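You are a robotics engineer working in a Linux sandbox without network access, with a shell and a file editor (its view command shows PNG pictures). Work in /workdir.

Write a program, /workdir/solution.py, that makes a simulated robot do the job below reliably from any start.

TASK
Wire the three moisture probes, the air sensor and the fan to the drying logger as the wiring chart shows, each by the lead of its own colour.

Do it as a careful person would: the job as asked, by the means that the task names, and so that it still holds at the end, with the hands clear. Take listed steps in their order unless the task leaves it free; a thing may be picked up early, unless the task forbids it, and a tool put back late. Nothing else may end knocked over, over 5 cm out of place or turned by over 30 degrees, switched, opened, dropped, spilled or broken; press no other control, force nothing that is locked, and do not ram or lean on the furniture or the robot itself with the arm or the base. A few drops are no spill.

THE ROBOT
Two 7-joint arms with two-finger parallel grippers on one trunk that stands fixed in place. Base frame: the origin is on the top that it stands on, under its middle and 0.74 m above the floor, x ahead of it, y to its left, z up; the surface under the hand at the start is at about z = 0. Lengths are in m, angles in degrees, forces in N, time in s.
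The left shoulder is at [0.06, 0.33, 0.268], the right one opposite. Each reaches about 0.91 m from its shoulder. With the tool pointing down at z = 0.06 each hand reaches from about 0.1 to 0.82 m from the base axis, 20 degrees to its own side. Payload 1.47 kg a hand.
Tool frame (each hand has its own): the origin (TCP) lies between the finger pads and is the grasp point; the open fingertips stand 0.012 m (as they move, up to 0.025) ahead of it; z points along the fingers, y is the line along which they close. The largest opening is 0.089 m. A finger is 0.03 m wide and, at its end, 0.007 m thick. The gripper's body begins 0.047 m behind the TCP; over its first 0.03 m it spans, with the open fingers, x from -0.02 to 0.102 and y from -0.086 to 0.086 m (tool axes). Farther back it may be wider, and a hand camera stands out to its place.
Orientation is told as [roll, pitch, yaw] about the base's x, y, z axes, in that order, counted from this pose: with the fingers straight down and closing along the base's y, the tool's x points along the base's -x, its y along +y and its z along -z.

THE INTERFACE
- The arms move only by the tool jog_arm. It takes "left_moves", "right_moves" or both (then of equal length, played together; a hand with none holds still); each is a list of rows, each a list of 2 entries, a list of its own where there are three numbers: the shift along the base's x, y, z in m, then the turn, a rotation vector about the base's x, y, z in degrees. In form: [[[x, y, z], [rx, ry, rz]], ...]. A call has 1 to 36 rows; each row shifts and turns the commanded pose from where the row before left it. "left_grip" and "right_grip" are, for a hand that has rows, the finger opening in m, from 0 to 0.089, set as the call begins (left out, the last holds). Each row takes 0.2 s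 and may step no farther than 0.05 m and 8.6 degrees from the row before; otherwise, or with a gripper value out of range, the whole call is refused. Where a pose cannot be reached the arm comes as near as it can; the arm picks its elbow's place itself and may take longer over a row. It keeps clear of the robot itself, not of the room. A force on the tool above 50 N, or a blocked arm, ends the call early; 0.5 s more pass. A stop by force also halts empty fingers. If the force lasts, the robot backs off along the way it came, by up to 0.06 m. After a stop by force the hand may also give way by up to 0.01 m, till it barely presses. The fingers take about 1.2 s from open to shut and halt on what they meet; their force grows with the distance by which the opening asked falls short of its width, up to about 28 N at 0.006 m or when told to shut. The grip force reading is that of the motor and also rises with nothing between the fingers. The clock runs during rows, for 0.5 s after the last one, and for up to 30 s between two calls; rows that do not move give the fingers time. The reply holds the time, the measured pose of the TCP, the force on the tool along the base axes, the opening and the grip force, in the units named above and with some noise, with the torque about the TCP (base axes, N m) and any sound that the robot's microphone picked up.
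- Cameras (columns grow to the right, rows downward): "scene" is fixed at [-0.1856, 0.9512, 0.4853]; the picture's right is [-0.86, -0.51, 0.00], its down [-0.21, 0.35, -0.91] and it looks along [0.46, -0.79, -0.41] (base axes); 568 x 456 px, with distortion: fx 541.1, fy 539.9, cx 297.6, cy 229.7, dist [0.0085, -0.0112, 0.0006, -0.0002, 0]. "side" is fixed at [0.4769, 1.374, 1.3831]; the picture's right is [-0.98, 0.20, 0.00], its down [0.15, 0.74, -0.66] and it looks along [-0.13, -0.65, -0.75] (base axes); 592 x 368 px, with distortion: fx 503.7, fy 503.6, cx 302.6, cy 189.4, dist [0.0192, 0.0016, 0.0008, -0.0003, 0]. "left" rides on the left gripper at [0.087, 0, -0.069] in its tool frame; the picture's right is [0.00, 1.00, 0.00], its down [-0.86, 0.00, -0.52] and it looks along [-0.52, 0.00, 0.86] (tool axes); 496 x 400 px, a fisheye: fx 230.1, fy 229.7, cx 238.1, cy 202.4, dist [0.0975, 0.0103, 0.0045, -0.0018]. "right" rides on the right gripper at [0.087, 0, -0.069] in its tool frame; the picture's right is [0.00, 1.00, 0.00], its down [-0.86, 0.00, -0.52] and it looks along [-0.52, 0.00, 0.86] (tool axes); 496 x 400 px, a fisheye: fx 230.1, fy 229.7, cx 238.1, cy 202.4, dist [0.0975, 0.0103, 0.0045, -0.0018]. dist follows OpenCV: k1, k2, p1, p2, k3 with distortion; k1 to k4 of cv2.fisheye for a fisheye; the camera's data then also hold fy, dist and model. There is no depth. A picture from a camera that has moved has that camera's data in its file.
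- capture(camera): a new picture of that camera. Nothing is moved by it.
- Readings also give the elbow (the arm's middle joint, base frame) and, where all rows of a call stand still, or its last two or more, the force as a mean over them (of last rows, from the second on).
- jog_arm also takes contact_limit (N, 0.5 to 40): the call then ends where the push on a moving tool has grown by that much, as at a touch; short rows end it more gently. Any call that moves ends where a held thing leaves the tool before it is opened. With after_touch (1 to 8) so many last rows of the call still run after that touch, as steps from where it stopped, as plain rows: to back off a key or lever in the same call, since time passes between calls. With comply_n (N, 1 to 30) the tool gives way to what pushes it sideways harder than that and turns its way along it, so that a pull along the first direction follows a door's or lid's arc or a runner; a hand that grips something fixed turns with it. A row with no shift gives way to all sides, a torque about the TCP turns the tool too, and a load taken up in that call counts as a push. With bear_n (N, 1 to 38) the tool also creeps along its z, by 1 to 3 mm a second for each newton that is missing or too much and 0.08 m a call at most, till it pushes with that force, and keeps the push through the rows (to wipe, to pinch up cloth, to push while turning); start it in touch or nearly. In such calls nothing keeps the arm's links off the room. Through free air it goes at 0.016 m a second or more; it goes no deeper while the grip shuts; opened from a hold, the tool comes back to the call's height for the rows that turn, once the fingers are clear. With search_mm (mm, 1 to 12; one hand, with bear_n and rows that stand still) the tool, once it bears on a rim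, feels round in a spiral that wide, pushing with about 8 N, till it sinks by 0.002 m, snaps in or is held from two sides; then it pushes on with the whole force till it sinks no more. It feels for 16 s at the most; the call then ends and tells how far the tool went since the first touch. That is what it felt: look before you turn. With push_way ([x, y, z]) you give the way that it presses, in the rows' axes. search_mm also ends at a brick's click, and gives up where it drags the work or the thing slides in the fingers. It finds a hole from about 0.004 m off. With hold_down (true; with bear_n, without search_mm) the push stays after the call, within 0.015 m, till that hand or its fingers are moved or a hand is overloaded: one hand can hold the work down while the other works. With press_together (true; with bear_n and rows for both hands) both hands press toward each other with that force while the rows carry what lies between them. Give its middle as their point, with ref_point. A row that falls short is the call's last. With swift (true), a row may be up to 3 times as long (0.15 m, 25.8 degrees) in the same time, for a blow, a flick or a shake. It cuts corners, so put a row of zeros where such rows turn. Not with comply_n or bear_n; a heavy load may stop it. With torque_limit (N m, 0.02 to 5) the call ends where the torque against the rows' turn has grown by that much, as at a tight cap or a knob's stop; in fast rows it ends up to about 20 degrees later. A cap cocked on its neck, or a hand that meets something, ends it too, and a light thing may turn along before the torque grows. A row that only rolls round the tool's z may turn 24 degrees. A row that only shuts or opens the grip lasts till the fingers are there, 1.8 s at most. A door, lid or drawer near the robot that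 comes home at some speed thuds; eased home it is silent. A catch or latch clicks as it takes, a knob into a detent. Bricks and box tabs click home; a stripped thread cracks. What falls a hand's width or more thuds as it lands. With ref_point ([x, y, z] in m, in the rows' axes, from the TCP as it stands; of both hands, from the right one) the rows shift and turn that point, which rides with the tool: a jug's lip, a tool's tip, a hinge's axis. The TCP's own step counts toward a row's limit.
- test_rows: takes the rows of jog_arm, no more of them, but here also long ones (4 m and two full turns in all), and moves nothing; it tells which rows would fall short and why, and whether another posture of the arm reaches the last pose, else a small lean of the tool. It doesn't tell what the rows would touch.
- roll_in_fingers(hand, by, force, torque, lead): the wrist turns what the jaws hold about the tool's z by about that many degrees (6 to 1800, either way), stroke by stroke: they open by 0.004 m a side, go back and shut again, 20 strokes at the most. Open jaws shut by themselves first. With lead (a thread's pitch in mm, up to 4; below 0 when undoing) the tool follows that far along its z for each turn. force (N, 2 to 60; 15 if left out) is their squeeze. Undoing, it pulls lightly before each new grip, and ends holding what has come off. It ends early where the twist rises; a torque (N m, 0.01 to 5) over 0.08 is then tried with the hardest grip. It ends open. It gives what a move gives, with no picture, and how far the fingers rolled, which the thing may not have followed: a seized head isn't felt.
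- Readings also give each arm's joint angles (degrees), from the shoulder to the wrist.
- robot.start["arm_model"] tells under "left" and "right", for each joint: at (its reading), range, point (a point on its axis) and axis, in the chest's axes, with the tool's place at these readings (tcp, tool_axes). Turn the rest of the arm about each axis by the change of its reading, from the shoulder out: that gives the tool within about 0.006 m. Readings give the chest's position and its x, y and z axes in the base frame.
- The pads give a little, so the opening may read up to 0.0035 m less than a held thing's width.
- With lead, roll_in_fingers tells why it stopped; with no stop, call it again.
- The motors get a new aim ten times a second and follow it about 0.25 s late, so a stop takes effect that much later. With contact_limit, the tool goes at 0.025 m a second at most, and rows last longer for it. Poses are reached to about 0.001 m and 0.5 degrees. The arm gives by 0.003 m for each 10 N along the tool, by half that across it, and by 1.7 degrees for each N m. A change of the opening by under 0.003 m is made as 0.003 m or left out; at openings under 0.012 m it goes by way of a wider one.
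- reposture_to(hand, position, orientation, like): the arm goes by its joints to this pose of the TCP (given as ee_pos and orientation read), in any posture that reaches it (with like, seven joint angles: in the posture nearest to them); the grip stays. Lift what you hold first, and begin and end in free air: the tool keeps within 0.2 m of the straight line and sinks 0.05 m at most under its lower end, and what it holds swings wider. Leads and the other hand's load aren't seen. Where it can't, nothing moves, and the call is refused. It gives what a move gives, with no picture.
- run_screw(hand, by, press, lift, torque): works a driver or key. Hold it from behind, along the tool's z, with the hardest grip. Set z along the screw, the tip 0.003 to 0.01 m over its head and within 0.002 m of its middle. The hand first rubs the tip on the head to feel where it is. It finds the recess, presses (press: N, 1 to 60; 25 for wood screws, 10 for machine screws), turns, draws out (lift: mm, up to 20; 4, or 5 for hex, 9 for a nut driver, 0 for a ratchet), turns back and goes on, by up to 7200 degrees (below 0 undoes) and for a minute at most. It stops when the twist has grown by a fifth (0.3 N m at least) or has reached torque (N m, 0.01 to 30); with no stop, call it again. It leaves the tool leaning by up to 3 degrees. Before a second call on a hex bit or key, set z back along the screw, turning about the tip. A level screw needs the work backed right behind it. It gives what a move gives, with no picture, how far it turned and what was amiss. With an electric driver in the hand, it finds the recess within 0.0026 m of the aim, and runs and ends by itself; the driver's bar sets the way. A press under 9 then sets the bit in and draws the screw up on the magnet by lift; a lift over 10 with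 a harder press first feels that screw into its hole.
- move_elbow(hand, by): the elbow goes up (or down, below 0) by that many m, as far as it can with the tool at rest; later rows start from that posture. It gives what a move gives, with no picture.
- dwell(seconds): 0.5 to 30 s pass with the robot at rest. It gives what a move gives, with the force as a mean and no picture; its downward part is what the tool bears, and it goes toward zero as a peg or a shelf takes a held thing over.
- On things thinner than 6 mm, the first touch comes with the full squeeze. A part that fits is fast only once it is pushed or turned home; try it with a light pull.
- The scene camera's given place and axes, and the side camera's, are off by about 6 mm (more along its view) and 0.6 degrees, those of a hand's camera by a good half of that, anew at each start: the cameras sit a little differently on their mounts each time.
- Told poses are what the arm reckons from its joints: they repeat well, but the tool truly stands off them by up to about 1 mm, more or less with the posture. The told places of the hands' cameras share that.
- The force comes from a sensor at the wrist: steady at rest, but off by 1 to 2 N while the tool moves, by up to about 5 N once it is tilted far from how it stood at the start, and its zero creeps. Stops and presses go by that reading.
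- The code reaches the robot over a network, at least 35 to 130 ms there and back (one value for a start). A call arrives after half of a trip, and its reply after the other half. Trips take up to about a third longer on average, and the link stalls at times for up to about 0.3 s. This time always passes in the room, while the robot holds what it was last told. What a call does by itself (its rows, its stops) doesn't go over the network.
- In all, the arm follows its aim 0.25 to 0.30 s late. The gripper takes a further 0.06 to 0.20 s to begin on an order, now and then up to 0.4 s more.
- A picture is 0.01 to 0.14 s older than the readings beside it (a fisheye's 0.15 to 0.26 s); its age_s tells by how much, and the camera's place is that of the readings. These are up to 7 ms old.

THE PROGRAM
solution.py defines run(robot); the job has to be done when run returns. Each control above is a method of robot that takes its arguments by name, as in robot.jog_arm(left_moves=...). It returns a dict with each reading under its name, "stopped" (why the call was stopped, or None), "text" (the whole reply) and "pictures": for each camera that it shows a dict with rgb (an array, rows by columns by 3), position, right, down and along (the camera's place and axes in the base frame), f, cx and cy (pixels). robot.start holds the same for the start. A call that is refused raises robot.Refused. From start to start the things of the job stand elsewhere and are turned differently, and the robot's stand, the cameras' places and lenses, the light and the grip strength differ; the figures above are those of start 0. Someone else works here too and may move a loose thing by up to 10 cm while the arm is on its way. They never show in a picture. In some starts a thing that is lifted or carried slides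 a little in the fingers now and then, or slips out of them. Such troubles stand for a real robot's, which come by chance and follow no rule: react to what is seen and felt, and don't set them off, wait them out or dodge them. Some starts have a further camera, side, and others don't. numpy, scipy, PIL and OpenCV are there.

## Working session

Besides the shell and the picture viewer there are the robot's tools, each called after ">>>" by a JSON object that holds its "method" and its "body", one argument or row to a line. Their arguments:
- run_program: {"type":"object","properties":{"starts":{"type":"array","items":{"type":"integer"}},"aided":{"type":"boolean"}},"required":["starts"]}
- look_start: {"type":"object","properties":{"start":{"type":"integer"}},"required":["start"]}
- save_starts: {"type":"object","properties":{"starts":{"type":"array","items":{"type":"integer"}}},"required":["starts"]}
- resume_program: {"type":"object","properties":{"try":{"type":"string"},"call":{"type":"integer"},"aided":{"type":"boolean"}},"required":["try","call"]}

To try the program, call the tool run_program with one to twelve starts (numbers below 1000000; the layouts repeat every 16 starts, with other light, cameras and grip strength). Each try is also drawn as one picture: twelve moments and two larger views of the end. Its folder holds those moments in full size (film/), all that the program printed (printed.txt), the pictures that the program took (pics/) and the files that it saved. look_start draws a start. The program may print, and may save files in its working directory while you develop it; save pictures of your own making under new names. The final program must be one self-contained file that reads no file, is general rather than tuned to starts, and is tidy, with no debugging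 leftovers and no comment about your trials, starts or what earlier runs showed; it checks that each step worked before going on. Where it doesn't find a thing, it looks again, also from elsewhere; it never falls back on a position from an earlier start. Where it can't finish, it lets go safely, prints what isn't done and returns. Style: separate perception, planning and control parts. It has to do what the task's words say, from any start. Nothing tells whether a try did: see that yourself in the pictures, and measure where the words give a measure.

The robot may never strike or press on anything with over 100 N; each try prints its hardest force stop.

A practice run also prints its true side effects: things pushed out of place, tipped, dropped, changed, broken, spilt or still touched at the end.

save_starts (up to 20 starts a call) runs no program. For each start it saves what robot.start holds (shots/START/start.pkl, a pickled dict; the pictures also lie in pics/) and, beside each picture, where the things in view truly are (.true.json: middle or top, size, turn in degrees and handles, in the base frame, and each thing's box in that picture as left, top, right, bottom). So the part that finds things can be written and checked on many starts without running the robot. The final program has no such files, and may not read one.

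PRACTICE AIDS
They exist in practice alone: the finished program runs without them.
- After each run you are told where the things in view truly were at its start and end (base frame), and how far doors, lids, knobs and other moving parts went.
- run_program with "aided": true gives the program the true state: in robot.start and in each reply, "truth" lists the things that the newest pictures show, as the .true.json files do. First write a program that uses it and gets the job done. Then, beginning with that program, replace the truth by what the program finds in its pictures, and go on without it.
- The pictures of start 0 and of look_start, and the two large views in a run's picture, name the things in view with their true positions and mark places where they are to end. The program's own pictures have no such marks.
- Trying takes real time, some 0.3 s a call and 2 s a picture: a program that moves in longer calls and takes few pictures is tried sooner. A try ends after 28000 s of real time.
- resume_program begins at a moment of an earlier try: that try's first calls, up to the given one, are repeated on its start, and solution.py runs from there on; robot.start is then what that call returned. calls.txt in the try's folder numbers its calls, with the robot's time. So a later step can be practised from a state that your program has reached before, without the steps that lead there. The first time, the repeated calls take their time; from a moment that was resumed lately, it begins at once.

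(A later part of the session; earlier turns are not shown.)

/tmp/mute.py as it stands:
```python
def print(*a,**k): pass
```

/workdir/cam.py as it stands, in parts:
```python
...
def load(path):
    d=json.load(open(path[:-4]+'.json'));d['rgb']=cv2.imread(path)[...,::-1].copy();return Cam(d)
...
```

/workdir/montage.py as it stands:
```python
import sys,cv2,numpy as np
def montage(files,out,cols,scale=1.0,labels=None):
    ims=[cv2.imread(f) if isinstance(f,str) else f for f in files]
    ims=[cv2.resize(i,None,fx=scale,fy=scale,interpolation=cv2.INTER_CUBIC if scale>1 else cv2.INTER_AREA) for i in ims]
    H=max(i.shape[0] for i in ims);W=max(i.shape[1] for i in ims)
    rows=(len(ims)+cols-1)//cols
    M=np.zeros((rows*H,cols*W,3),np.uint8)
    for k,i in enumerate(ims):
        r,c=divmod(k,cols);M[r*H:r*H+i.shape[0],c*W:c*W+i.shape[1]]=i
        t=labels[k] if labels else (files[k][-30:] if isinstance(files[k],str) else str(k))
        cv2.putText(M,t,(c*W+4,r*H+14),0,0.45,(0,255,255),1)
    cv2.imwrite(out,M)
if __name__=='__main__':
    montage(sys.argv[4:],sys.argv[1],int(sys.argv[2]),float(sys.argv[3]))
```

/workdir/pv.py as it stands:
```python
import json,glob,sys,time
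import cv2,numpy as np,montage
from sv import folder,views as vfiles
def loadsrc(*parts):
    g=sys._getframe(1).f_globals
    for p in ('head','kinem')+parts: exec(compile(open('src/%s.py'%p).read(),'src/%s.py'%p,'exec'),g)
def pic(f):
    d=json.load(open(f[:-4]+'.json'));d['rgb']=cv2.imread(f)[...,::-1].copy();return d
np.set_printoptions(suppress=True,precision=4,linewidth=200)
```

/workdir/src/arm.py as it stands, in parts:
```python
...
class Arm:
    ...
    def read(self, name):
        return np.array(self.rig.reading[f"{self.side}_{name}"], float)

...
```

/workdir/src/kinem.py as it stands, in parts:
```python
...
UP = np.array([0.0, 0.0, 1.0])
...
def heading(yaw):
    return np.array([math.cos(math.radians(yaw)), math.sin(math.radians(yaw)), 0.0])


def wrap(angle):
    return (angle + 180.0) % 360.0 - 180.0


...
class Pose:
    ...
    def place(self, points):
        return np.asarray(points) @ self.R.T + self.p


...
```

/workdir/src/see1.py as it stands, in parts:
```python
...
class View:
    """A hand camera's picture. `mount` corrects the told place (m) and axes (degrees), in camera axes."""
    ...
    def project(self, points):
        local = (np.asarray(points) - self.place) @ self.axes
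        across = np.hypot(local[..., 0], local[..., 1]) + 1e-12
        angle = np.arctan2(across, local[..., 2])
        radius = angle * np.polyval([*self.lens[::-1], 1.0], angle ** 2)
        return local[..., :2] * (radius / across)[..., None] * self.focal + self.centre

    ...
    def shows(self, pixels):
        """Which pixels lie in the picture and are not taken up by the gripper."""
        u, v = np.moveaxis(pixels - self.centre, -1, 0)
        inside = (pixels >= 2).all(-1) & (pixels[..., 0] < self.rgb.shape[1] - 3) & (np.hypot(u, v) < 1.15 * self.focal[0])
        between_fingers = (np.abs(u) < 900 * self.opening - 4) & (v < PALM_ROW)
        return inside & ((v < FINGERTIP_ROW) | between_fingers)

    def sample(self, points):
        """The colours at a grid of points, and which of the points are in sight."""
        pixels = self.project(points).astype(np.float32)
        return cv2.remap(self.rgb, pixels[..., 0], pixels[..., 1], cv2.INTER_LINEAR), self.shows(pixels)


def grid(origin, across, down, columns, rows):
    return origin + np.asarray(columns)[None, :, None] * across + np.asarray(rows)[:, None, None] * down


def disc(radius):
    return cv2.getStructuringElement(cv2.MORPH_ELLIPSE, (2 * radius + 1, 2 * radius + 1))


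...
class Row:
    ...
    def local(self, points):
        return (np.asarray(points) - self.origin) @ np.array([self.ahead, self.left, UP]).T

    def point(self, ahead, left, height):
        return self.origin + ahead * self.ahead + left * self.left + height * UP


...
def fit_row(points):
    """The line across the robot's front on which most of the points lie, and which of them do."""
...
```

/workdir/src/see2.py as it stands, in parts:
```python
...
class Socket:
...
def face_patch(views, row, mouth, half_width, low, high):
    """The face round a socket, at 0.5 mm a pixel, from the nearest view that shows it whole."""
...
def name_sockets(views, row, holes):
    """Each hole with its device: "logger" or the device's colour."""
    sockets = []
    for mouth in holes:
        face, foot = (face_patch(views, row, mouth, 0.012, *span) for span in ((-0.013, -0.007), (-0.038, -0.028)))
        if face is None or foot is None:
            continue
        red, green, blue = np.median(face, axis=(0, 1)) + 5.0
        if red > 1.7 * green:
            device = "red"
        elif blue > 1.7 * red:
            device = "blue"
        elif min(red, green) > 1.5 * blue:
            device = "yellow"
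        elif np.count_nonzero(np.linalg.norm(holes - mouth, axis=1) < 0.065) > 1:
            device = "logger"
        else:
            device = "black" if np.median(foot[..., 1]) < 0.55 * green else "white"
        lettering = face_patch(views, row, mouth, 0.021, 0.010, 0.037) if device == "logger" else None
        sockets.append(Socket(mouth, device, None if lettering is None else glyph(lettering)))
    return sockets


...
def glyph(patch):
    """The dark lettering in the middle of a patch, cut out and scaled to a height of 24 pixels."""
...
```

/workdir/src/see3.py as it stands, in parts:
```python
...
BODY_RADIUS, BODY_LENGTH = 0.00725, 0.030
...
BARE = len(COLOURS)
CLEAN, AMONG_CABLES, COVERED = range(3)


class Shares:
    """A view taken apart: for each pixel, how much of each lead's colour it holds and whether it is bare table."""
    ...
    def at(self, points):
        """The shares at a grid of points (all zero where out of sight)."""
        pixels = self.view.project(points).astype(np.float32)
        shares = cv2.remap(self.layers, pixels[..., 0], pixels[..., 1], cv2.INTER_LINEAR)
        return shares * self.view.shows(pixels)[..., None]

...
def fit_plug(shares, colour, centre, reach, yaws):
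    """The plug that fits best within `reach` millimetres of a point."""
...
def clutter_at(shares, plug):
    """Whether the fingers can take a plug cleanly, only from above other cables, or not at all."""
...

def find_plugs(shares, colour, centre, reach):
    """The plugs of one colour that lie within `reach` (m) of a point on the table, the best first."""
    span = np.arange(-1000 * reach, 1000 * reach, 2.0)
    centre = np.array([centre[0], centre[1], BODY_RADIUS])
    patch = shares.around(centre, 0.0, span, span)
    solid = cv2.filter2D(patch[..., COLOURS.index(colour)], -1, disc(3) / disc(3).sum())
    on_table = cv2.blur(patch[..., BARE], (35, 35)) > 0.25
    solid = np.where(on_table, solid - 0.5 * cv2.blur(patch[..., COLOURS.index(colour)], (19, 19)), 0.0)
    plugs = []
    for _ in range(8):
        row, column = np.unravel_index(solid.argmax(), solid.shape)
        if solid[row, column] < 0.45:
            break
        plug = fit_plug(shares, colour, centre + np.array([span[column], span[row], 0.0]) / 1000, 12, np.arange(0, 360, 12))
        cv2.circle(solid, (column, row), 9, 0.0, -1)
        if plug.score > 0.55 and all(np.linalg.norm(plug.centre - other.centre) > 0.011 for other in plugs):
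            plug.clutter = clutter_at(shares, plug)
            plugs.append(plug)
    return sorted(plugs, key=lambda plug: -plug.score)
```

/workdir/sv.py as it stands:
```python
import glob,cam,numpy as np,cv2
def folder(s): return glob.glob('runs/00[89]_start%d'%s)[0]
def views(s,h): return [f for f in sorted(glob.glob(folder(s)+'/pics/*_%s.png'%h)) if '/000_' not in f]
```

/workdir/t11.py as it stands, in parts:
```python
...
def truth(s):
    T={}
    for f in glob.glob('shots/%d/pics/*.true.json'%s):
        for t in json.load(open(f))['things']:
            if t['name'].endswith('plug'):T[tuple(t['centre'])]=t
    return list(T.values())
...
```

View /workdir/start0/pics/000_scene.png

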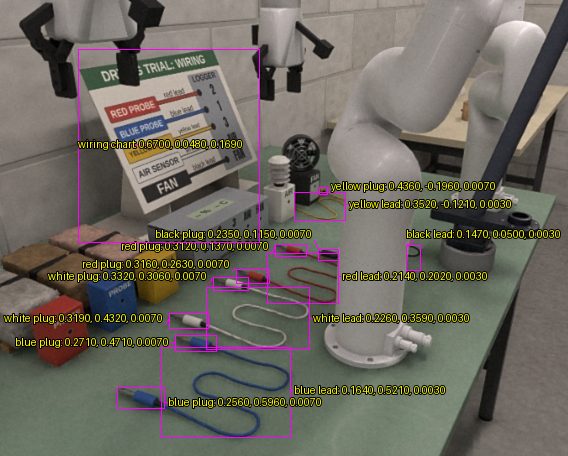

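View /workdir/start0/pics/000_side.png

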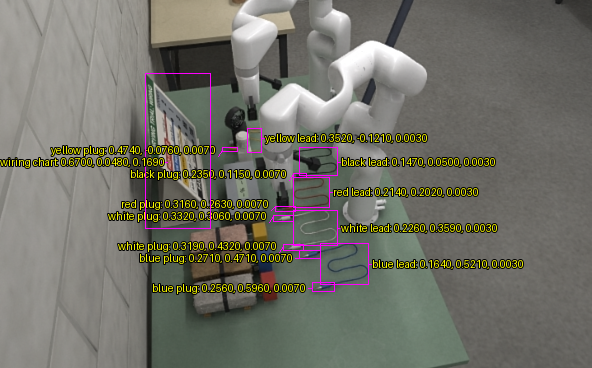

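```bash
cd /workdir && cat > t13.py <<'EOF'
from pv import *
loadsrc('see1')
import pickle
res=pickle.load(open('tmp/holes.pkl','rb'))
ims=[]
for s in range(16):
    holes,m=res[s];yc=holes[5,1] if len(holes)==10 else 0
    V=[View(pic(f),h,0.089,m[h]) for h in('left','right') for f in vfiles(s,h)[:4]]
    P=grid(np.array([0.56,yc+0.62,0.004]),np.array([0,-1,0.]),np.array([-1,0,0.]),np.arange(0,1.24,0.002),np.arange(0,0.56,0.002))
    best=np.full(P.shape[:2],9.);out=np.zeros(P.shape,np.float32)
    for v in V:
        im,ok=v.sample(P);d=np.where(ok,np.abs(P[...,1]-v.place[1]),9);k=d<best;out[k]=im[k];best[k]=d[k]
    ims.append(np.clip(out*1.25,0,255).astype(np.uint8)[...,::-1].copy())
montage.montage(ims[:8],'tmp/m.png',2,1.15,['%d yc %.1f'%(s,res[s][0][5,1]) for s in range(8)])
montage.montage(ims[8:],'tmp/m2.png',2,1.15,['%d yc %.1f'%(s,res[s][0][5,1]) for s in range(8,16)])
EOF
python3 t13.py
```

```text
(no output)
```

View /workdir/tmp/m.png

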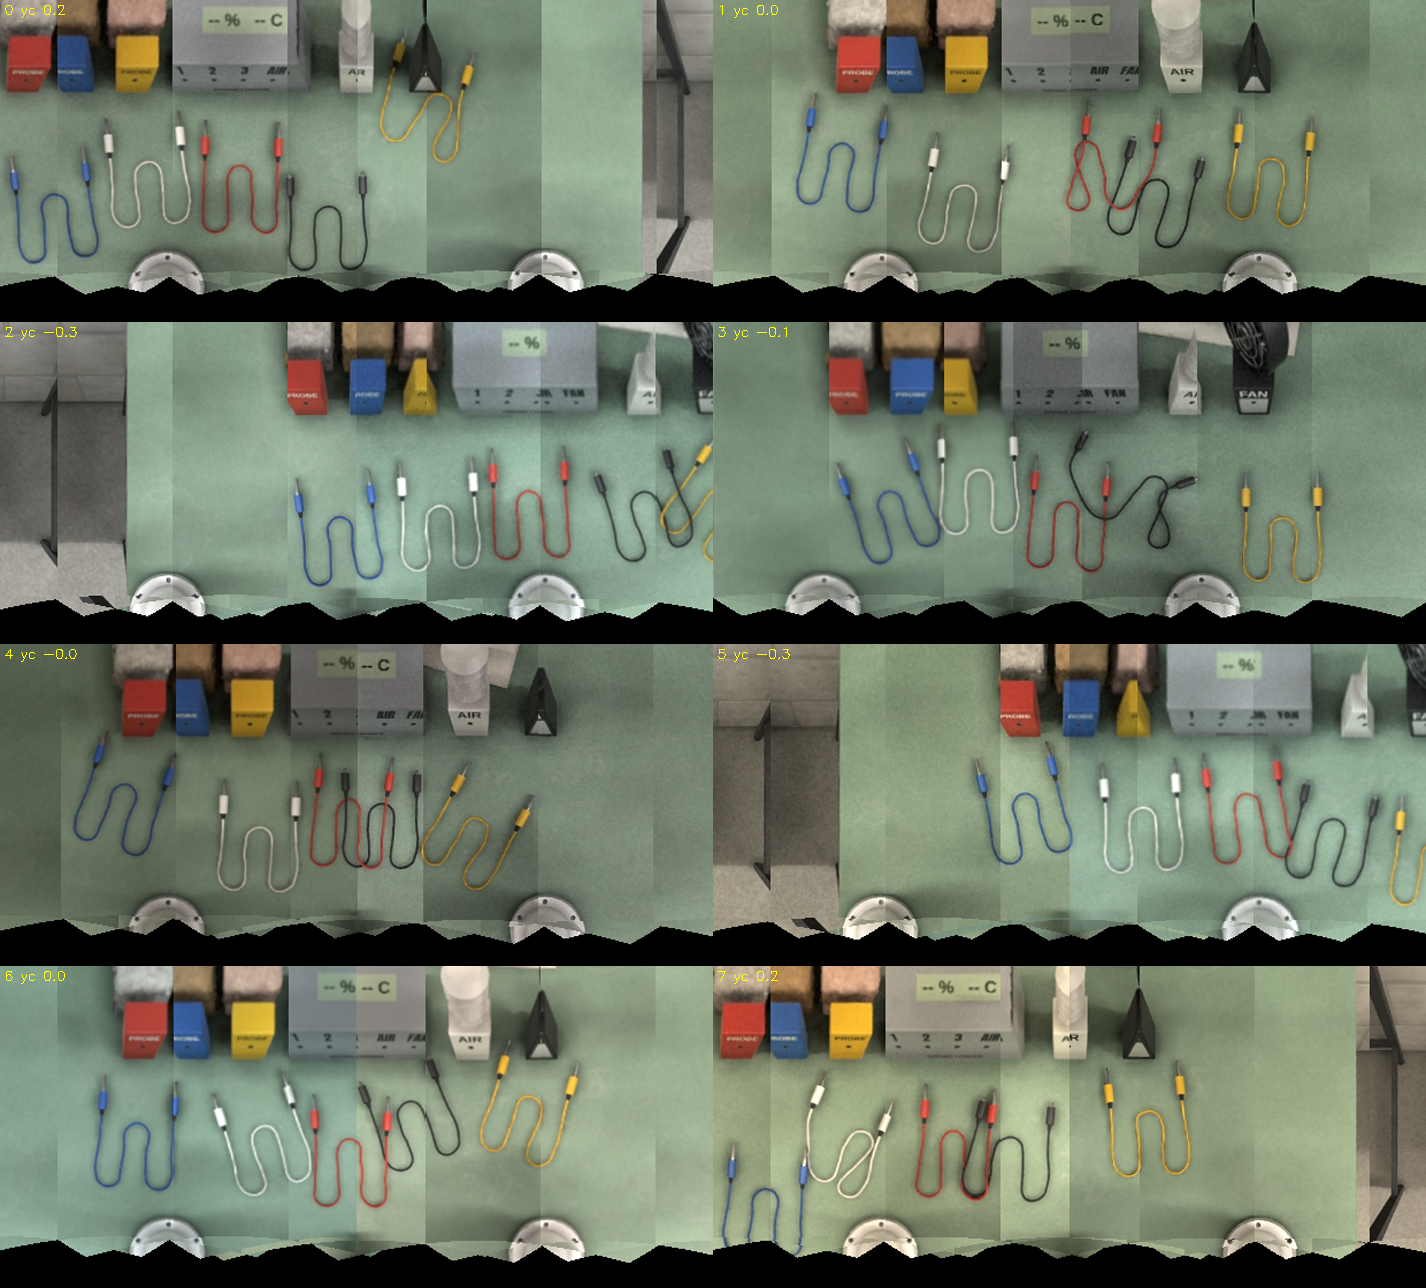

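View /workdir/tmp/m2.png

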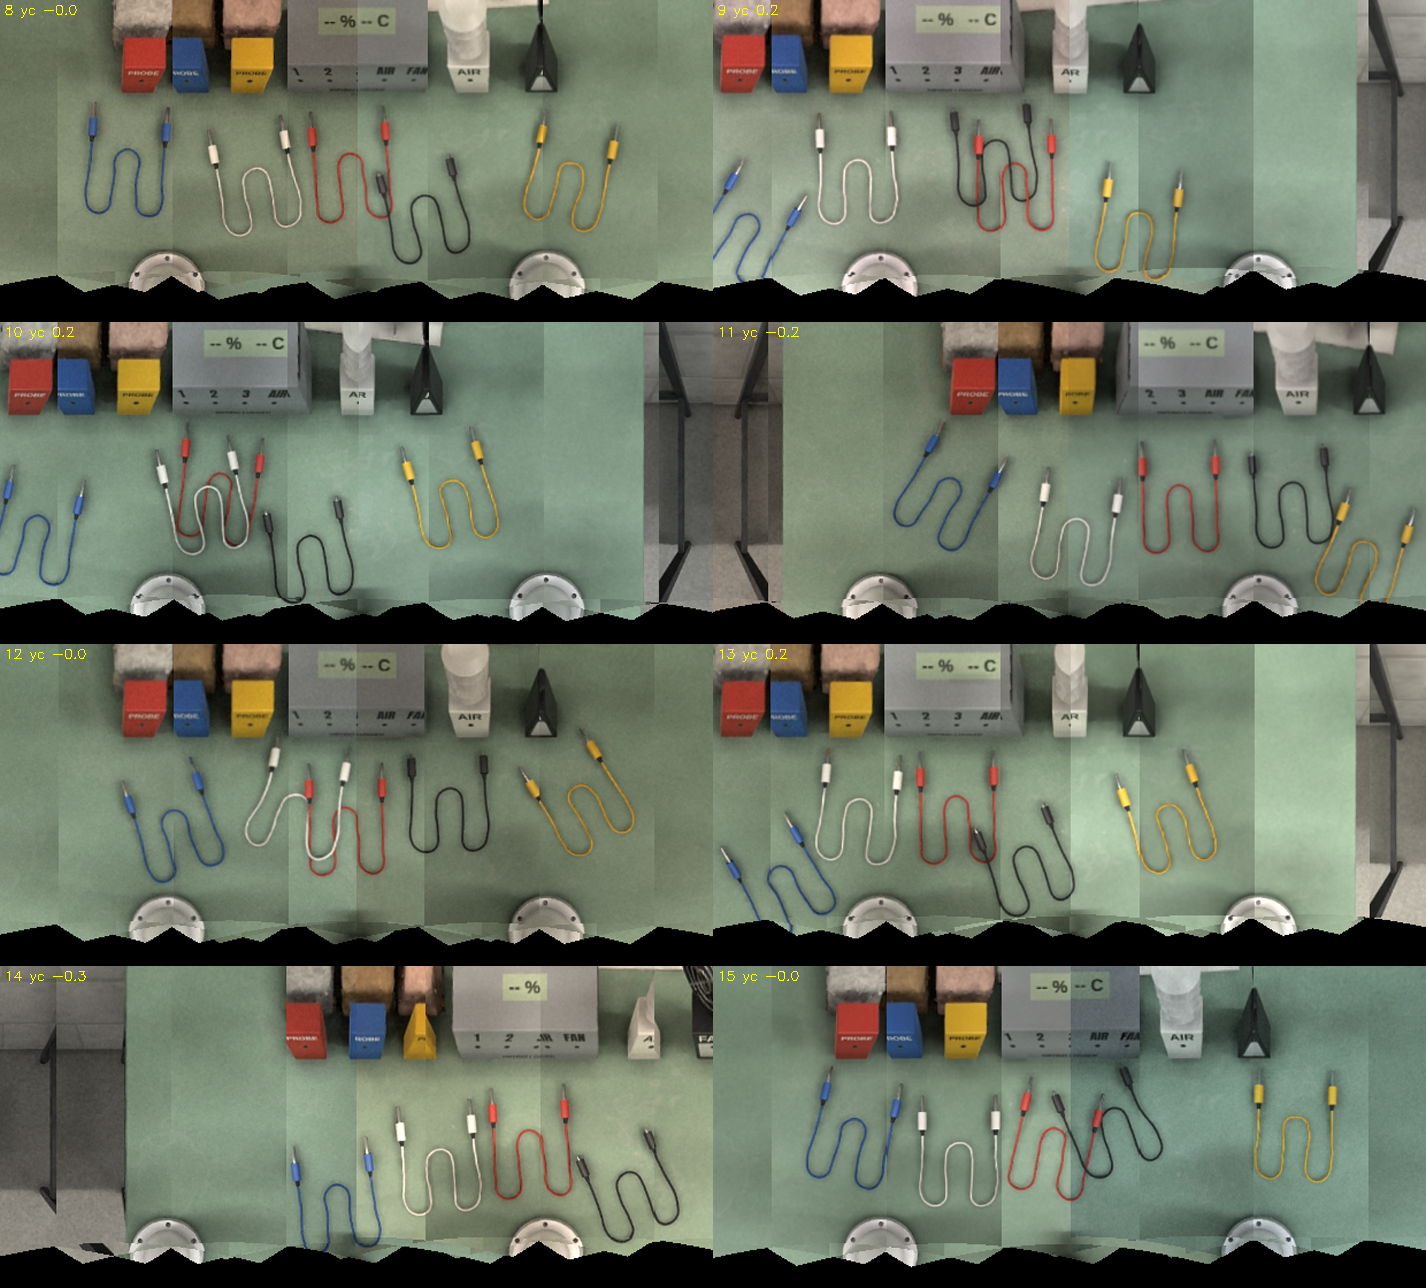

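```bash
cd /workdir && python3 -c "
import pickle;r=pickle.load(open('tmp/holes.pkl','rb'));print([len(r[s][0]) for s in range(16)], r[0][0][:,1].round(3))"; for r in 004 005 006 007; do ls runs/${r}_start1/pics/*.png | wc -l; done; ls runs/006_start1/pics/*.png runs/007_start1/pics/*.png | xargs -n1 basename | tr '\n' ' '; tail -32 runs/009_start1/solution.py
```

```text
[9, 10, 9, 10, 10, 9, 10, 9, 10, 9, 9, 9, 10, 9, 9, 10] [ 0.486  0.391  0.289  0.245  0.201  0.157  0.113  0.001 -0.119]
14
0
0
12
000_left.png 000_right.png 000_scene.png 000_side.png 055_right.png 060_right.png 065_right.png 067_right.png 072_right.png 074_right.png 107_right.png 112_right.png             depth=p[0]-x_touch
            c=np.array(mouth)+[max(depth,0)/2,0,0]
            M=T-np.cross(c-p,F)
            print(k,'d',round(depth*1000,1),(p*1000).round(1),r[h+'_orientation'],'F',F.round(1),'M',M.round(2),'cmd',(cmd[:3]*1000).round(1),cmd[3:].round(1),heard(r))
            if 'snap' in r['text'] or F[0]<-fmax:break
            adv=0.002 if np.hypot(F[1],F[2])<1.5 else 0.0
            d=np.array([adv,0.00035*F[1],0.00035*F[2]]);w=gm*M*[0,1,1]*(depth>0.004)
            d2=d+np.cross(np.radians(w),p-c)
            cmd+=np.r_[d2,w];s.aim=Pose(s.aim.p+d2,turned(w)@s.aim.R)
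            r=s.last=s.r.jog_arm(**{h+'_moves':[[list(d2),list(w)]]+still(3)})
np.set_printoptions(suppress=True)
MODEL=None
def run(robot):
    import time
    arms={h:Arm(robot,h) for h in ('left','right')}
    for h,sg in (('left',1),('right',-1)):
        A=arms[h]
        pk=tool_pose([0.25,sg*0.6,0.3],sg*30)
        A.jog([A.aim.at_height(0.3),pk],grip=0.089)
    for h,sg in (('left',1),('right',-1)):
        A=arms[h];A.last=arms['right'].last if h=='left' else arms['left'].last
        views=[tool_pose([0.33,sg*y,0.22],0,-15) for y in (0.62,0.42,0.22,0.02)]+[tool_pose([0.30,sg*y,0.25],0,20) for y in (0.02,0.32)]
        views+=[tool_pose([0.30,sg*y,0.14],yaw*sg,20) for y,yaw in ((0.5,-20),(0.35,15),(0.2,-20),(0.05,10))]
        for v in views:
            try:
                ps=[A.aim]+subdivide([A.aim,v]);q,c=A.C.track(ps,A.q()[None])
                if q is None or c>1.5:
                    hi=tool_pose([0.27,v.p[1],0.3]);ps=[hi]+subdivide([hi,v]);q,c=A.C.route(ps)
                    A.jog([A.aim.at_height(0.3)]);A.repost(hi,q[0])
                A.carry([v]);A.jog([v],rest=1);A.snap()
            except Exception as e:print('ERR',repr(e)[:200])
        A.jog([A.aim.at_height(0.3),tool_pose([0.25,sg*0.6,0.3],sg*30)])ls: cannot access 'runs/005_start1/pics/*.png': No such file or directory
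ls: cannot access 'runs/006_start1/pics/*.png': No such file or directory
ls: cannot access 'runs/006_start1/pics/*.png': No such file or directory
```

```bash
cd /workdir && python3 montage.py tmp/m.png 4 0.9 runs/007_start1/pics/0{55,60,65,67,72,74}_right.png runs/007_start1/pics/1*_right.png; grep -n "snap()" runs/007_start1/solution.py | head; tail -30 runs/007_start1/solution.py | cut -c1-260
```

```text
230:    R.jog([R.aim.shifted([-0.02,0,0.06])],rest=2);R.snap()
237:    R.jog([a.at_height(0.06)],grip=0.024,rest=2);R.snap()
240:    R.jog([a.at_height(z)],grip=0,rest=5);R.snap()
241:    R.jog([a.at_height(0.09)],rest=2);R.snap()
243:    R.jog([tool_pose([0.35,-0.32,0.045+z-0.00725],0,20)],rest=3);R.snap()
244:    R.jog([tool_pose([0.362,-0.32,0.045+z-0.00725],0,20)],rest=3);R.snap()
246:    R.snap()
249:    R.jog([R.aim.shifted([-0.04,0,0.06])],rest=2);R.snap()
    R.repost(a.at_height(0.25),R.C.solve(a.at_height(0.25).p,a.R,q[:1])[0][0])
    R.jog([a.at_height(0.03)],grip=0.024)
    R.jog([a.at_height(0.02)],contact_limit=3)
    R.jog([a.at_height(0.026)],grip=0,rest=5)
    R.jog([a.at_height(0.08)])
    R.carry([b])
    R.jog([tool_pose([0.35,0,0.0637])],rest=3)
    R.insert([0.4,0,0.045],0.355)
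    R.jog([R.pose()],rest=0)
    R.jog([R.aim],rest=3,grip=0.024)
    R.jog([R.aim.shifted([-0.02,0,0.06])],rest=2);R.snap()
    # black plug, leaning
    e=heading(-15);c=np.array([0.267,-0.225,0])
    a=tool_pose(c-0.010*e+[0,0,0.1],-15,20);b=tool_pose([0.35,-0.32,0.09],0,20)
    q,c=R.C.route([a]+subdivide([a,b]))
    R.jog([R.aim.at_height(0.25)])
    R.repost(a.at_height(0.25),R.C.solve(a.at_height(0.25).p,a.R,q[:1])[0][0])
    R.jog([a.at_height(0.06)],grip=0.024,rest=2);R.snap()
    R.jog([a.at_height(0.035)])
    R.jog([a.at_height(0.02)],contact_limit=3);z=R.aim.p[2]+0.0005
    R.jog([a.at_height(z)],grip=0,rest=5);R.snap()
    R.jog([a.at_height(0.09)],rest=2);R.snap()
    R.carry([b])
    R.jog([tool_pose([0.35,-0.32,0.045+z-0.00725],0,20)],rest=3);R.snap()
    R.jog([tool_pose([0.362,-0.32,0.045+z-0.00725],0,20)],rest=3);R.snap()
    R.insert([0.4,-0.32,0.045],0.4-0.0095-0.025)
    R.snap()
    R.jog([R.pose()],rest=0)
    R.jog([R.aim],rest=3,grip=0.024)
    R.jog([R.aim.shifted([-0.04,0,0.06])],rest=2);R.snap()
```

View /workdir/tmp/m.png

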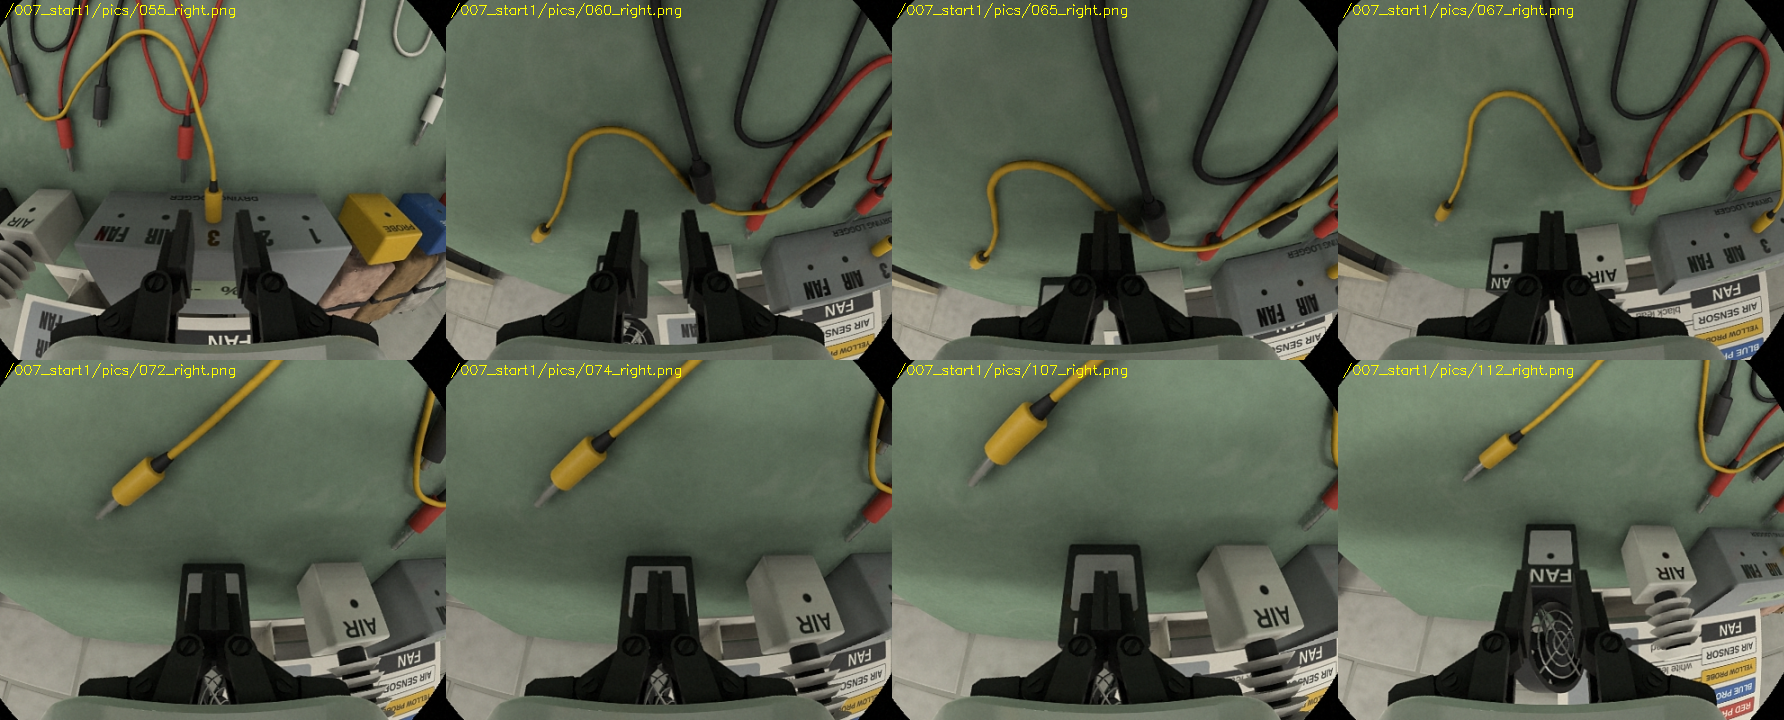

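```bash
cd /workdir && ls runs/004_start1/pics/*.png | xargs -n1 basename | tr '\n' ' '; python3 - <<'EOF'
import cv2,glob,montage,json
fs=[f for f in sorted(glob.glob('runs/004_start1/pics/*.png')) if '/000_' not in f]
montage.montage([cv2.imread(f)[100:400,120:360] for f in fs],'tmp/m.png',5,1.4,[f[-13:-4]+str([round(x,3) for x in json.load(open(f[:-4]+'.json'))['position']]) for f in fs])
EOF
```

```text
043_right.png 050_right.png 056_right.png 063_right.png 072_right.png 079_right.png 087_right.png 095_right.png 101_right.png 108_right.png 114_right.png 120_right.png 127_right.png 133_right.png 
```

View /workdir/tmp/m.png

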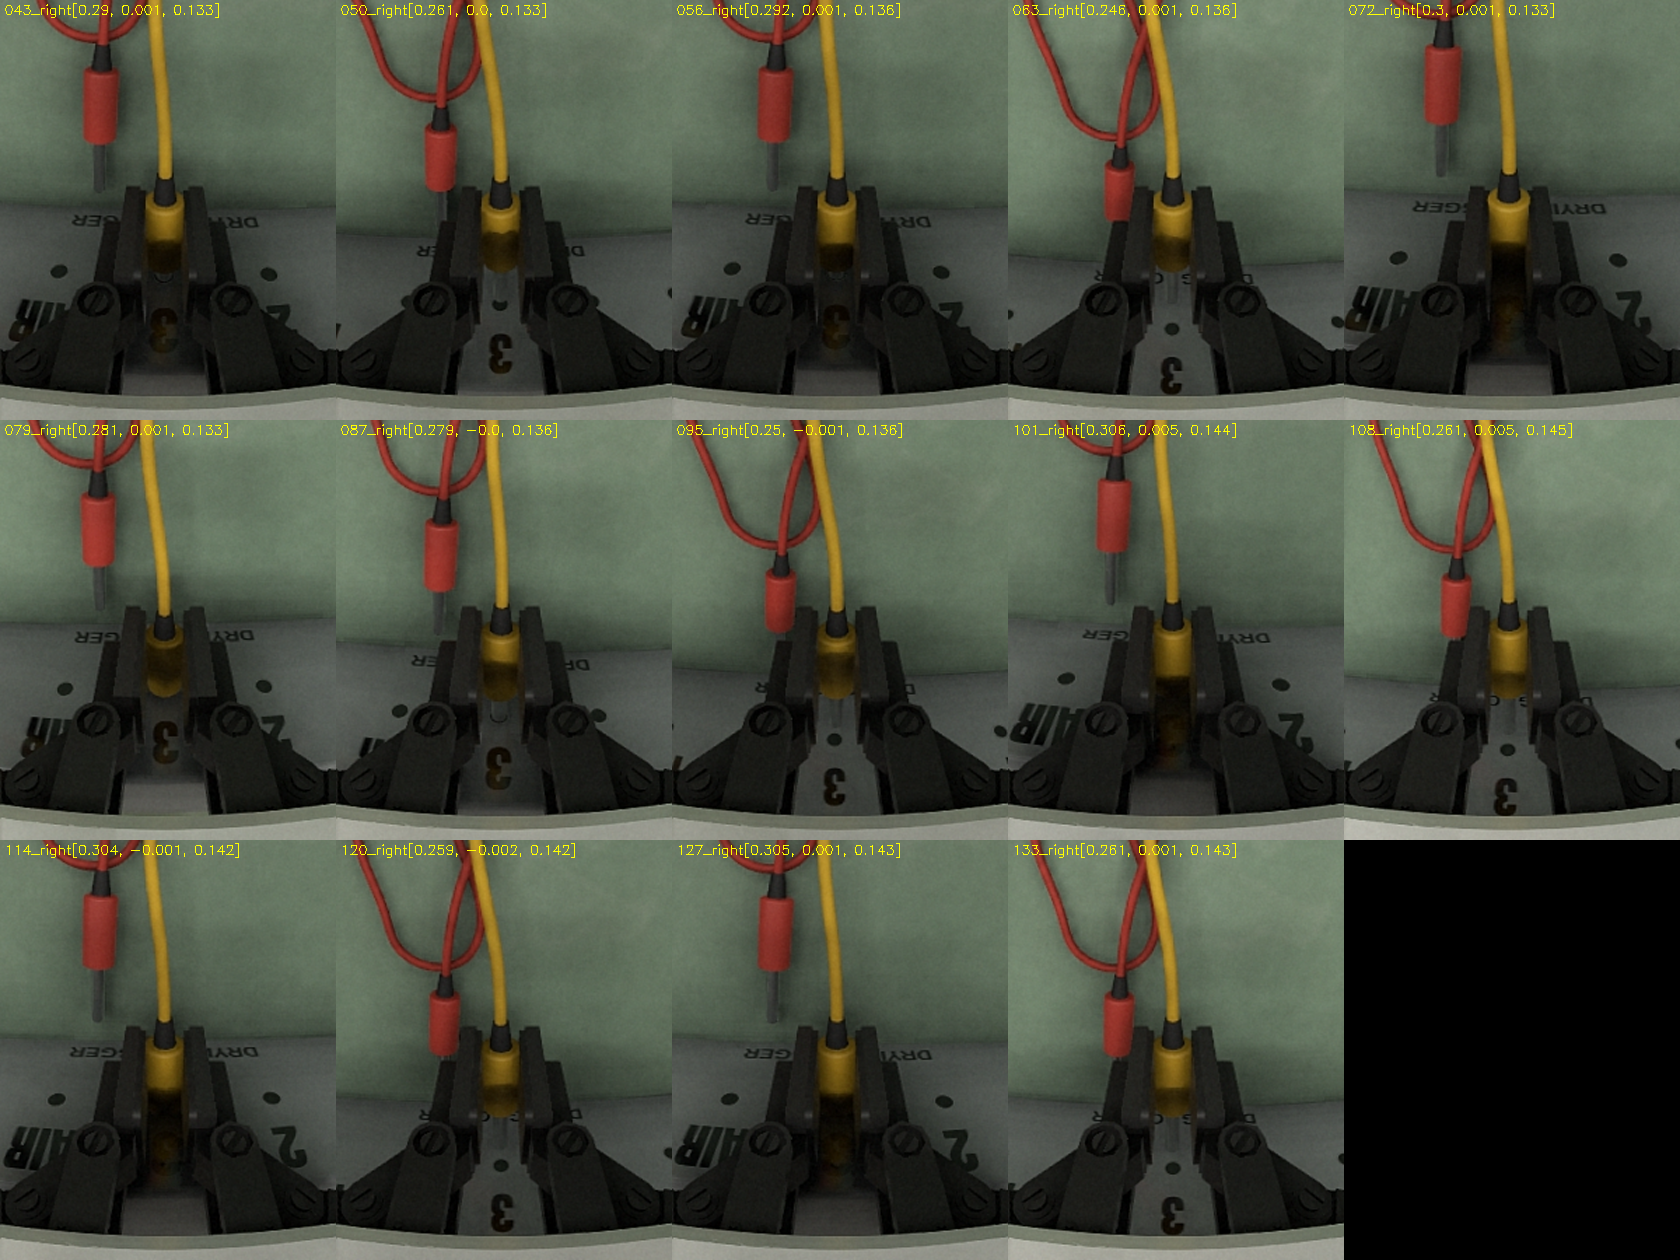

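```bash
cd /workdir && python3 - <<'EOF'
import re
s=open('src/see2.py').read()
s=s.replace("""        face, foot = (face_patch(views, row, mouth, 0.012, *span) for span in ((-0.013, -0.007), (-0.038, -0.028)))
        if face is None or foot is None:
            continue""","""        face, lettering = face_patch(views, row, mouth, 0.012, -0.013, -0.007), face_patch(views, row, mouth, 0.021, 0.010, 0.037)
        if face is None or lettering is None:
            continue""")
s=s.replace("""            device = "black" if np.median(foot[..., 1]) < 0.55 * green else "white"
        lettering = face_patch(views, row, mouth, 0.021, 0.010, 0.037) if device == "logger" else None
        sockets.append(Socket(mouth, device, None if lettering is None else glyph(lettering)))""","""            device = "black" if np.median(lettering[..., 1]) < 0.6 * green else "white"
        sockets.append(Socket(mouth, device, glyph(lettering) if device == "logger" else None))""")
open('src/see2.py','w').write(s)
EOF
cat > src/see4.py <<'EOF'


def protrusion(shares, row, socket):
    """How far the body of the socket's plug stands out from the face, or None where none is in it."""
    behind = np.arange(0.075, 0.008, -0.001)
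    edges = shares.at(grid(socket.mouth, -row.ahead, row.left, behind, (-0.0045, 0.0045)))[..., COLOURS.index(socket.lead)]
    body = ndimage.binary_opening(edges.min(axis=0) > 0.45, np.ones(9))
    if not body.any():
        return None
    sight = socket.mouth - BODY_LENGTH * row.ahead - shares.view.place
    return behind[body.argmax()] - 0.8 * BODY_RADIUS * abs(sight @ row.ahead / sight[2])


# ----------------------------------------------------------------------------
# Perception: the model of the bench
# ----------------------------------------------------------------------------
DEVICE_SIZES = {"red": (0.030, 0.09), "blue": (0.030, 0.09), "yellow": (0.030, 0.09), "logger": (0.034, 0.09),
                "white": (0.030, 0.15), "black": (0.048, 0.18)}  # half width round a socket, height
COLUMN_RADIUS = 0.07
CELL = 0.002


class Bench:
    """What stands on the table: the devices, the plugs in their sockets and the arms' columns."""

    def __init__(self, row, sockets, columns):
        self.row, self.sockets, self.columns = row, sockets, columns
        self.logger = [socket for socket in sockets if socket.device == "logger"]
        self.middle = np.mean([self.left_of(socket.mouth) for socket in self.logger])

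    def left_of(self, point):
        return self.row.local(point)[1]

    def ends(self, colour):
        return [socket for socket in self.sockets if socket.lead == colour]

    def open_leads(self):
        return [colour for colour in COLOURS if any(socket.state != "home" for socket in self.ends(colour))]

    def occupied(self, points, margin=0.0, plugs=True):
        ahead, left, height = np.moveaxis(self.row.local(points), -1, 0)
        taken = (ahead > 0.14) & (height < 0.36)
        for socket in self.sockets:
            half_width, top = DEVICE_SIZES[socket.device]
            aside = np.abs(left - self.left_of(socket.mouth)) - margin
            taken |= (ahead > -margin) & (aside < half_width) & (height < top + margin)
            if plugs and socket.state != "empty":
                taken |= (ahead > -0.06) & (aside < BODY_RADIUS) & (height < SOCKET_HEIGHT + BODY_RADIUS + margin)
        for column in self.columns:
            taken |= (np.linalg.norm(points[..., :2] - column[:2], axis=-1) < COLUMN_RADIUS + margin) & (height < 0.34)
        return taken

    def hides(self, view, points):
        """Which points on the table a view cannot see for what stands there."""
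        rise = (view.place - points) / (view.place[2] - points[..., 2:])
        return np.any([self.occupied(points + height * rise, 0.002) for height in (0.0, 0.02, 0.04, 0.075, 0.12, 0.16)], axis=0)


class Table:
    """The table in front of the devices as a set of views shows it: a map and the loose plugs."""

    def __init__(self, bench, pictures):
        self.bench, self.pictures = bench, pictures
        row = bench.row
        self.points = grid(row.point(0.0, bench.middle, 0.003), row.left, row.ahead,
                           np.arange(-0.66, 0.66, CELL), np.arange(-0.32, 0.04, CELL))
        self.layers = np.zeros((*self.points.shape[:2], BARE + 1), np.float32)
        nearest = np.full(self.points.shape[:2], np.inf)
        for shares in pictures:
            view = shares.view
            distance = np.linalg.norm(self.points - view.place, axis=2)
            better = (distance < nearest) & view.shows(view.project(self.points))
            better[better] = ~bench.hides(view, self.points[better])
            self.layers[better], nearest[better] = shares.at(self.points)[better], distance[better]
        self.plugs = {colour: self.loose_plugs(colour) for colour in bench.open_leads()}

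    def nearest_picture(self, point):
        return min(self.pictures, key=lambda shares: np.linalg.norm(shares.view.place - point))

    def loose_plugs(self, colour):
        found = []
        for cell in solid_cells(self.layers, colour, CELL):
            shares = self.nearest_picture(self.points[cell])
            plug = fit_plug(shares, colour, np.append(self.points[cell][:2], BODY_RADIUS), 12, np.arange(0, 360, 12))
            if plug.score > LEAST_SCORE and not self.bench.hides(shares.view, plug.centre):
                plug.clutter = clutter_at(shares, plug)
                found.append(plug)
        found.sort(key=lambda plug: -plug.score)
        return [plug for k, plug in enumerate(found) if all(np.linalg.norm(plug.centre - other.centre) > 0.013 for other in found[:k])]

    def litter(self, leaving=None):
        """A coarse grid of places for a plug's body, and how littered each is once the lead `leaving` is lifted."""
        clear = self.layers[..., BARE]
        if leaving:
            clear = np.maximum(clear, cv2.dilate(self.layers[..., COLOURS.index(leaving)], disc(2)) > 0.4)
        litter = cv2.GaussianBlur(1.0 - clear, (0, 0), sigmaX=0.02 / CELL, sigmaY=0.022 / CELL)
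        places = self.points[::5, ::5].reshape(-1, 3)
        return places + (BODY_RADIUS - places[:, 2:]) * UP, litter[::5, ::5].ravel()

    def cable_spots(self, colour):
        """Places, with the cable's direction, where a lead's cable lies straight and alone."""
        own = self.layers[..., COLOURS.index(colour)]
        others = np.delete(self.layers[..., :BARE], COLOURS.index(colour), axis=2).max(axis=2) > 0.55
        alone = (cv2.blur(others.astype(np.float32), (17, 17)) < 0.01) & (cv2.blur(self.layers[..., BARE], (17, 17)) > 0.6)
        spots = []
        for row, column in np.argwhere(alone & (own > 0.45))[::3]:
            cells = np.argwhere(own[max(row - 8, 0):row + 9, max(column - 8, 0):column + 9] > 0.35)
            if len(cells) < 20 or min(row, column) < 8:
                continue
            spreads, directions = np.linalg.eigh(np.cov(CELL * cells.T))
            if spreads[0] < 0.002 ** 2 and spreads[1] > 0.008 ** 2:
                shift = CELL * (cells.mean(axis=0) - 8) @ [self.bench.row.ahead, self.bench.row.left]
                yaw = self.bench.row.yaw + math.degrees(math.atan2(directions[1, 1], directions[0, 1]))
                spots.append((self.points[row, column] + shift, yaw))
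        return spots
EOF
python3 - <<'EOF'
s=open('/workdir/src/see3.py').read()
i=s.index('def find_plugs')
s=s[:i]+'''def solid_cells(layers, colour, cell):
    """The cells of a map at which something as thick as a plug's body has this colour, the likeliest first."""
    own, core = layers[..., COLOURS.index(colour)], disc(round(0.006 / cell))
    solid = cv2.filter2D(own, -1, core / core.sum()) - 0.5 * cv2.blur(own, (19, 19))
    solid[cv2.blur(layers[..., BARE], (35, 35)) < 0.25] = 0.0
    cells = []
    while len(cells) < 12 and solid.max() > 0.42:
        cells.append(np.unravel_index(solid.argmax(), solid.shape))
        cv2.circle(solid, cells[-1][::-1], 9, 0.0, -1)
    return cells
'''
s=s.replace("CLEAN, AMONG_CABLES, COVERED = range(3)","CLEAN, AMONG_CABLES, COVERED = range(3)\nLEAST_SCORE = 0.6")
open('/workdir/src/see3.py','w').write(s)
EOF
cd /workdir; cat > t14.py <<'EOF'
from pv import *
loadsrc('see1','see2','see3','see4')
import pickle
from t11 import truth
res=pickle.load(open('tmp/holes.pkl','rb'))
REL=dict(red=[.38,.044],blue=[.285,.088],yellow=[.19,0],white=[-.2,-.044],black=[-.32,-.088])
YC={s:y for y,ss in {0:(1,4,6,8,12,15),.2:(0,7,9,10,13),-.1:(3,),-.2:(11,),-.3:(2,5,14)}.items() for s in ss}
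def true_bench(s):
    so=[Socket(np.array([.4,YC[s]+y,.045]),c if k==0 else 'logger',None,c) for c,ys in REL.items() for k,y in enumerate(ys)]
    return Bench(Row(np.array([.4,0,0.]),0.),so,[np.array([.06,.33,.268]),np.array([.06,-.33,.268])])
def table(s):
    holes,m=res[s]
    return Table(true_bench(s),[Shares(View(pic(f),h,0.089,m[h])) for h in('left','right') for f in vfiles(s,h)[:4]])
if __name__=='__main__':
  E={};Fa={};t0=time.time();ims=[]
  for s in range(16):
    holes,m=res[s]
    A=[View(pic(f),h,0.089,m[h]) for h in('left','right') for f in vfiles(s,h)[4:]]
    so=name_sockets(A,fit_row(holes)[0],holes)
    line='%d %s'%(s,''.join(k.device[0] if k.device!='black' else 'k' for k in so))
    tb=table(s);T=truth(s);found=set()
    for c,ps in tb.plugs.items():
        for p in ps:
            d=[(np.linalg.norm(np.array(t['centre'])-(0 if c=='black' else 0.01)*heading(t['yaw']+90)-p.centre),i) for i,t in enumerate(T) if t['name'].startswith(c)]
            dist,i=min(d);t=T[i]
            if dist>0.01 or abs(wrap(p.yaw-t['yaw']-90))>20:line+=' F:%s%s%.2f'%(c,p.centre[:2].round(2),p.score);continue
            found.add(i);E.setdefault(c,[]).append(p.score)
            if p.clutter:line+=' c%d:%s'%(p.clutter,c)
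    line+=''.join(' MISS:%s%s'%(t['name'][:5],t['centre'][:2]) for i,t in enumerate(T) if i not in found)
    print(line,[len(tb.cable_spots(c)) for c in COLOURS])
    if s in(0,4,7,13):ims.append((np.clip(tb.layers@np.array([[0,0,1],[1,.3,0],[0,1,1],[1,1,1],[1,0,1],[.1,.35,.1]]),0,1)*255).astype(np.uint8)[::-1,::-1].copy())
  print({c:np.sort(e)[:3].round(2).tolist() for c,e in E.items()},time.time()-t0)
  montage.montage(ims,'tmp/m.png',2,1.2,['']*4)
EOF
python3 t14.py
```

```text
0 bylllllwk F:black[0.42 0.53]0.64 MISS:yello[0.474, -0.076] [86, 97, 73, 41, 104]
1 rbylllllwk [45, 108, 114, 40, 81]
2 rbylllllw [99, 103, 52, 42, 56]
3 rbylllllwk F:black[ 0.26 -0.26]0.76 [95, 83, 106, 33, 65]
4 rbylllllwk [41, 99, 103, 31, 23]
5 rbylllllw [81, 104, 76, 19, 88]
6 rbylllllwk c1:red [76, 99, 97, 31, 70]
7 bylllllwk c1:red F:black[0.43 0.52]0.80 c2:black [55, 75, 110, 28, 55]
8 rbylllllwk c1:black F:black[0.42 0.32]0.65 [91, 111, 102, 44, 87]
9 bylllllwk c1:red F:black[0.45 0.33]0.71 F:black[0.42 0.52]0.70 F:black[0.22 0.15]0.67 [35, 91, 96, 41, 59]
10 bylllllwk [27, 105, 103, 5, 110]
11 rbylllllw c1:yellow F:black[0.43 0.03]0.63 F:black[ 0.22 -0.46]0.60 [113, 110, 72, 26, 96]
12 rbylllllwk [69, 104, 107, 36, 122]
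13 bylllllwk c1:black F:black[0.43 0.33]0.65 [89, 74, 99, 59, 100]
14 rbylllllw [93, 87, 106, 48, 112]
15 rbylllllwk c1:red [79, 105, 102, 37, 70]
{'red': [0.86, 0.87, 0.87], 'blue': [0.87, 0.87, 0.87], 'yellow': [0.69, 0.8, 0.83], 'white': [0.86, 0.87, 0.88], 'black': [0.66, 0.68, 0.73]} 22.18441915512085
```

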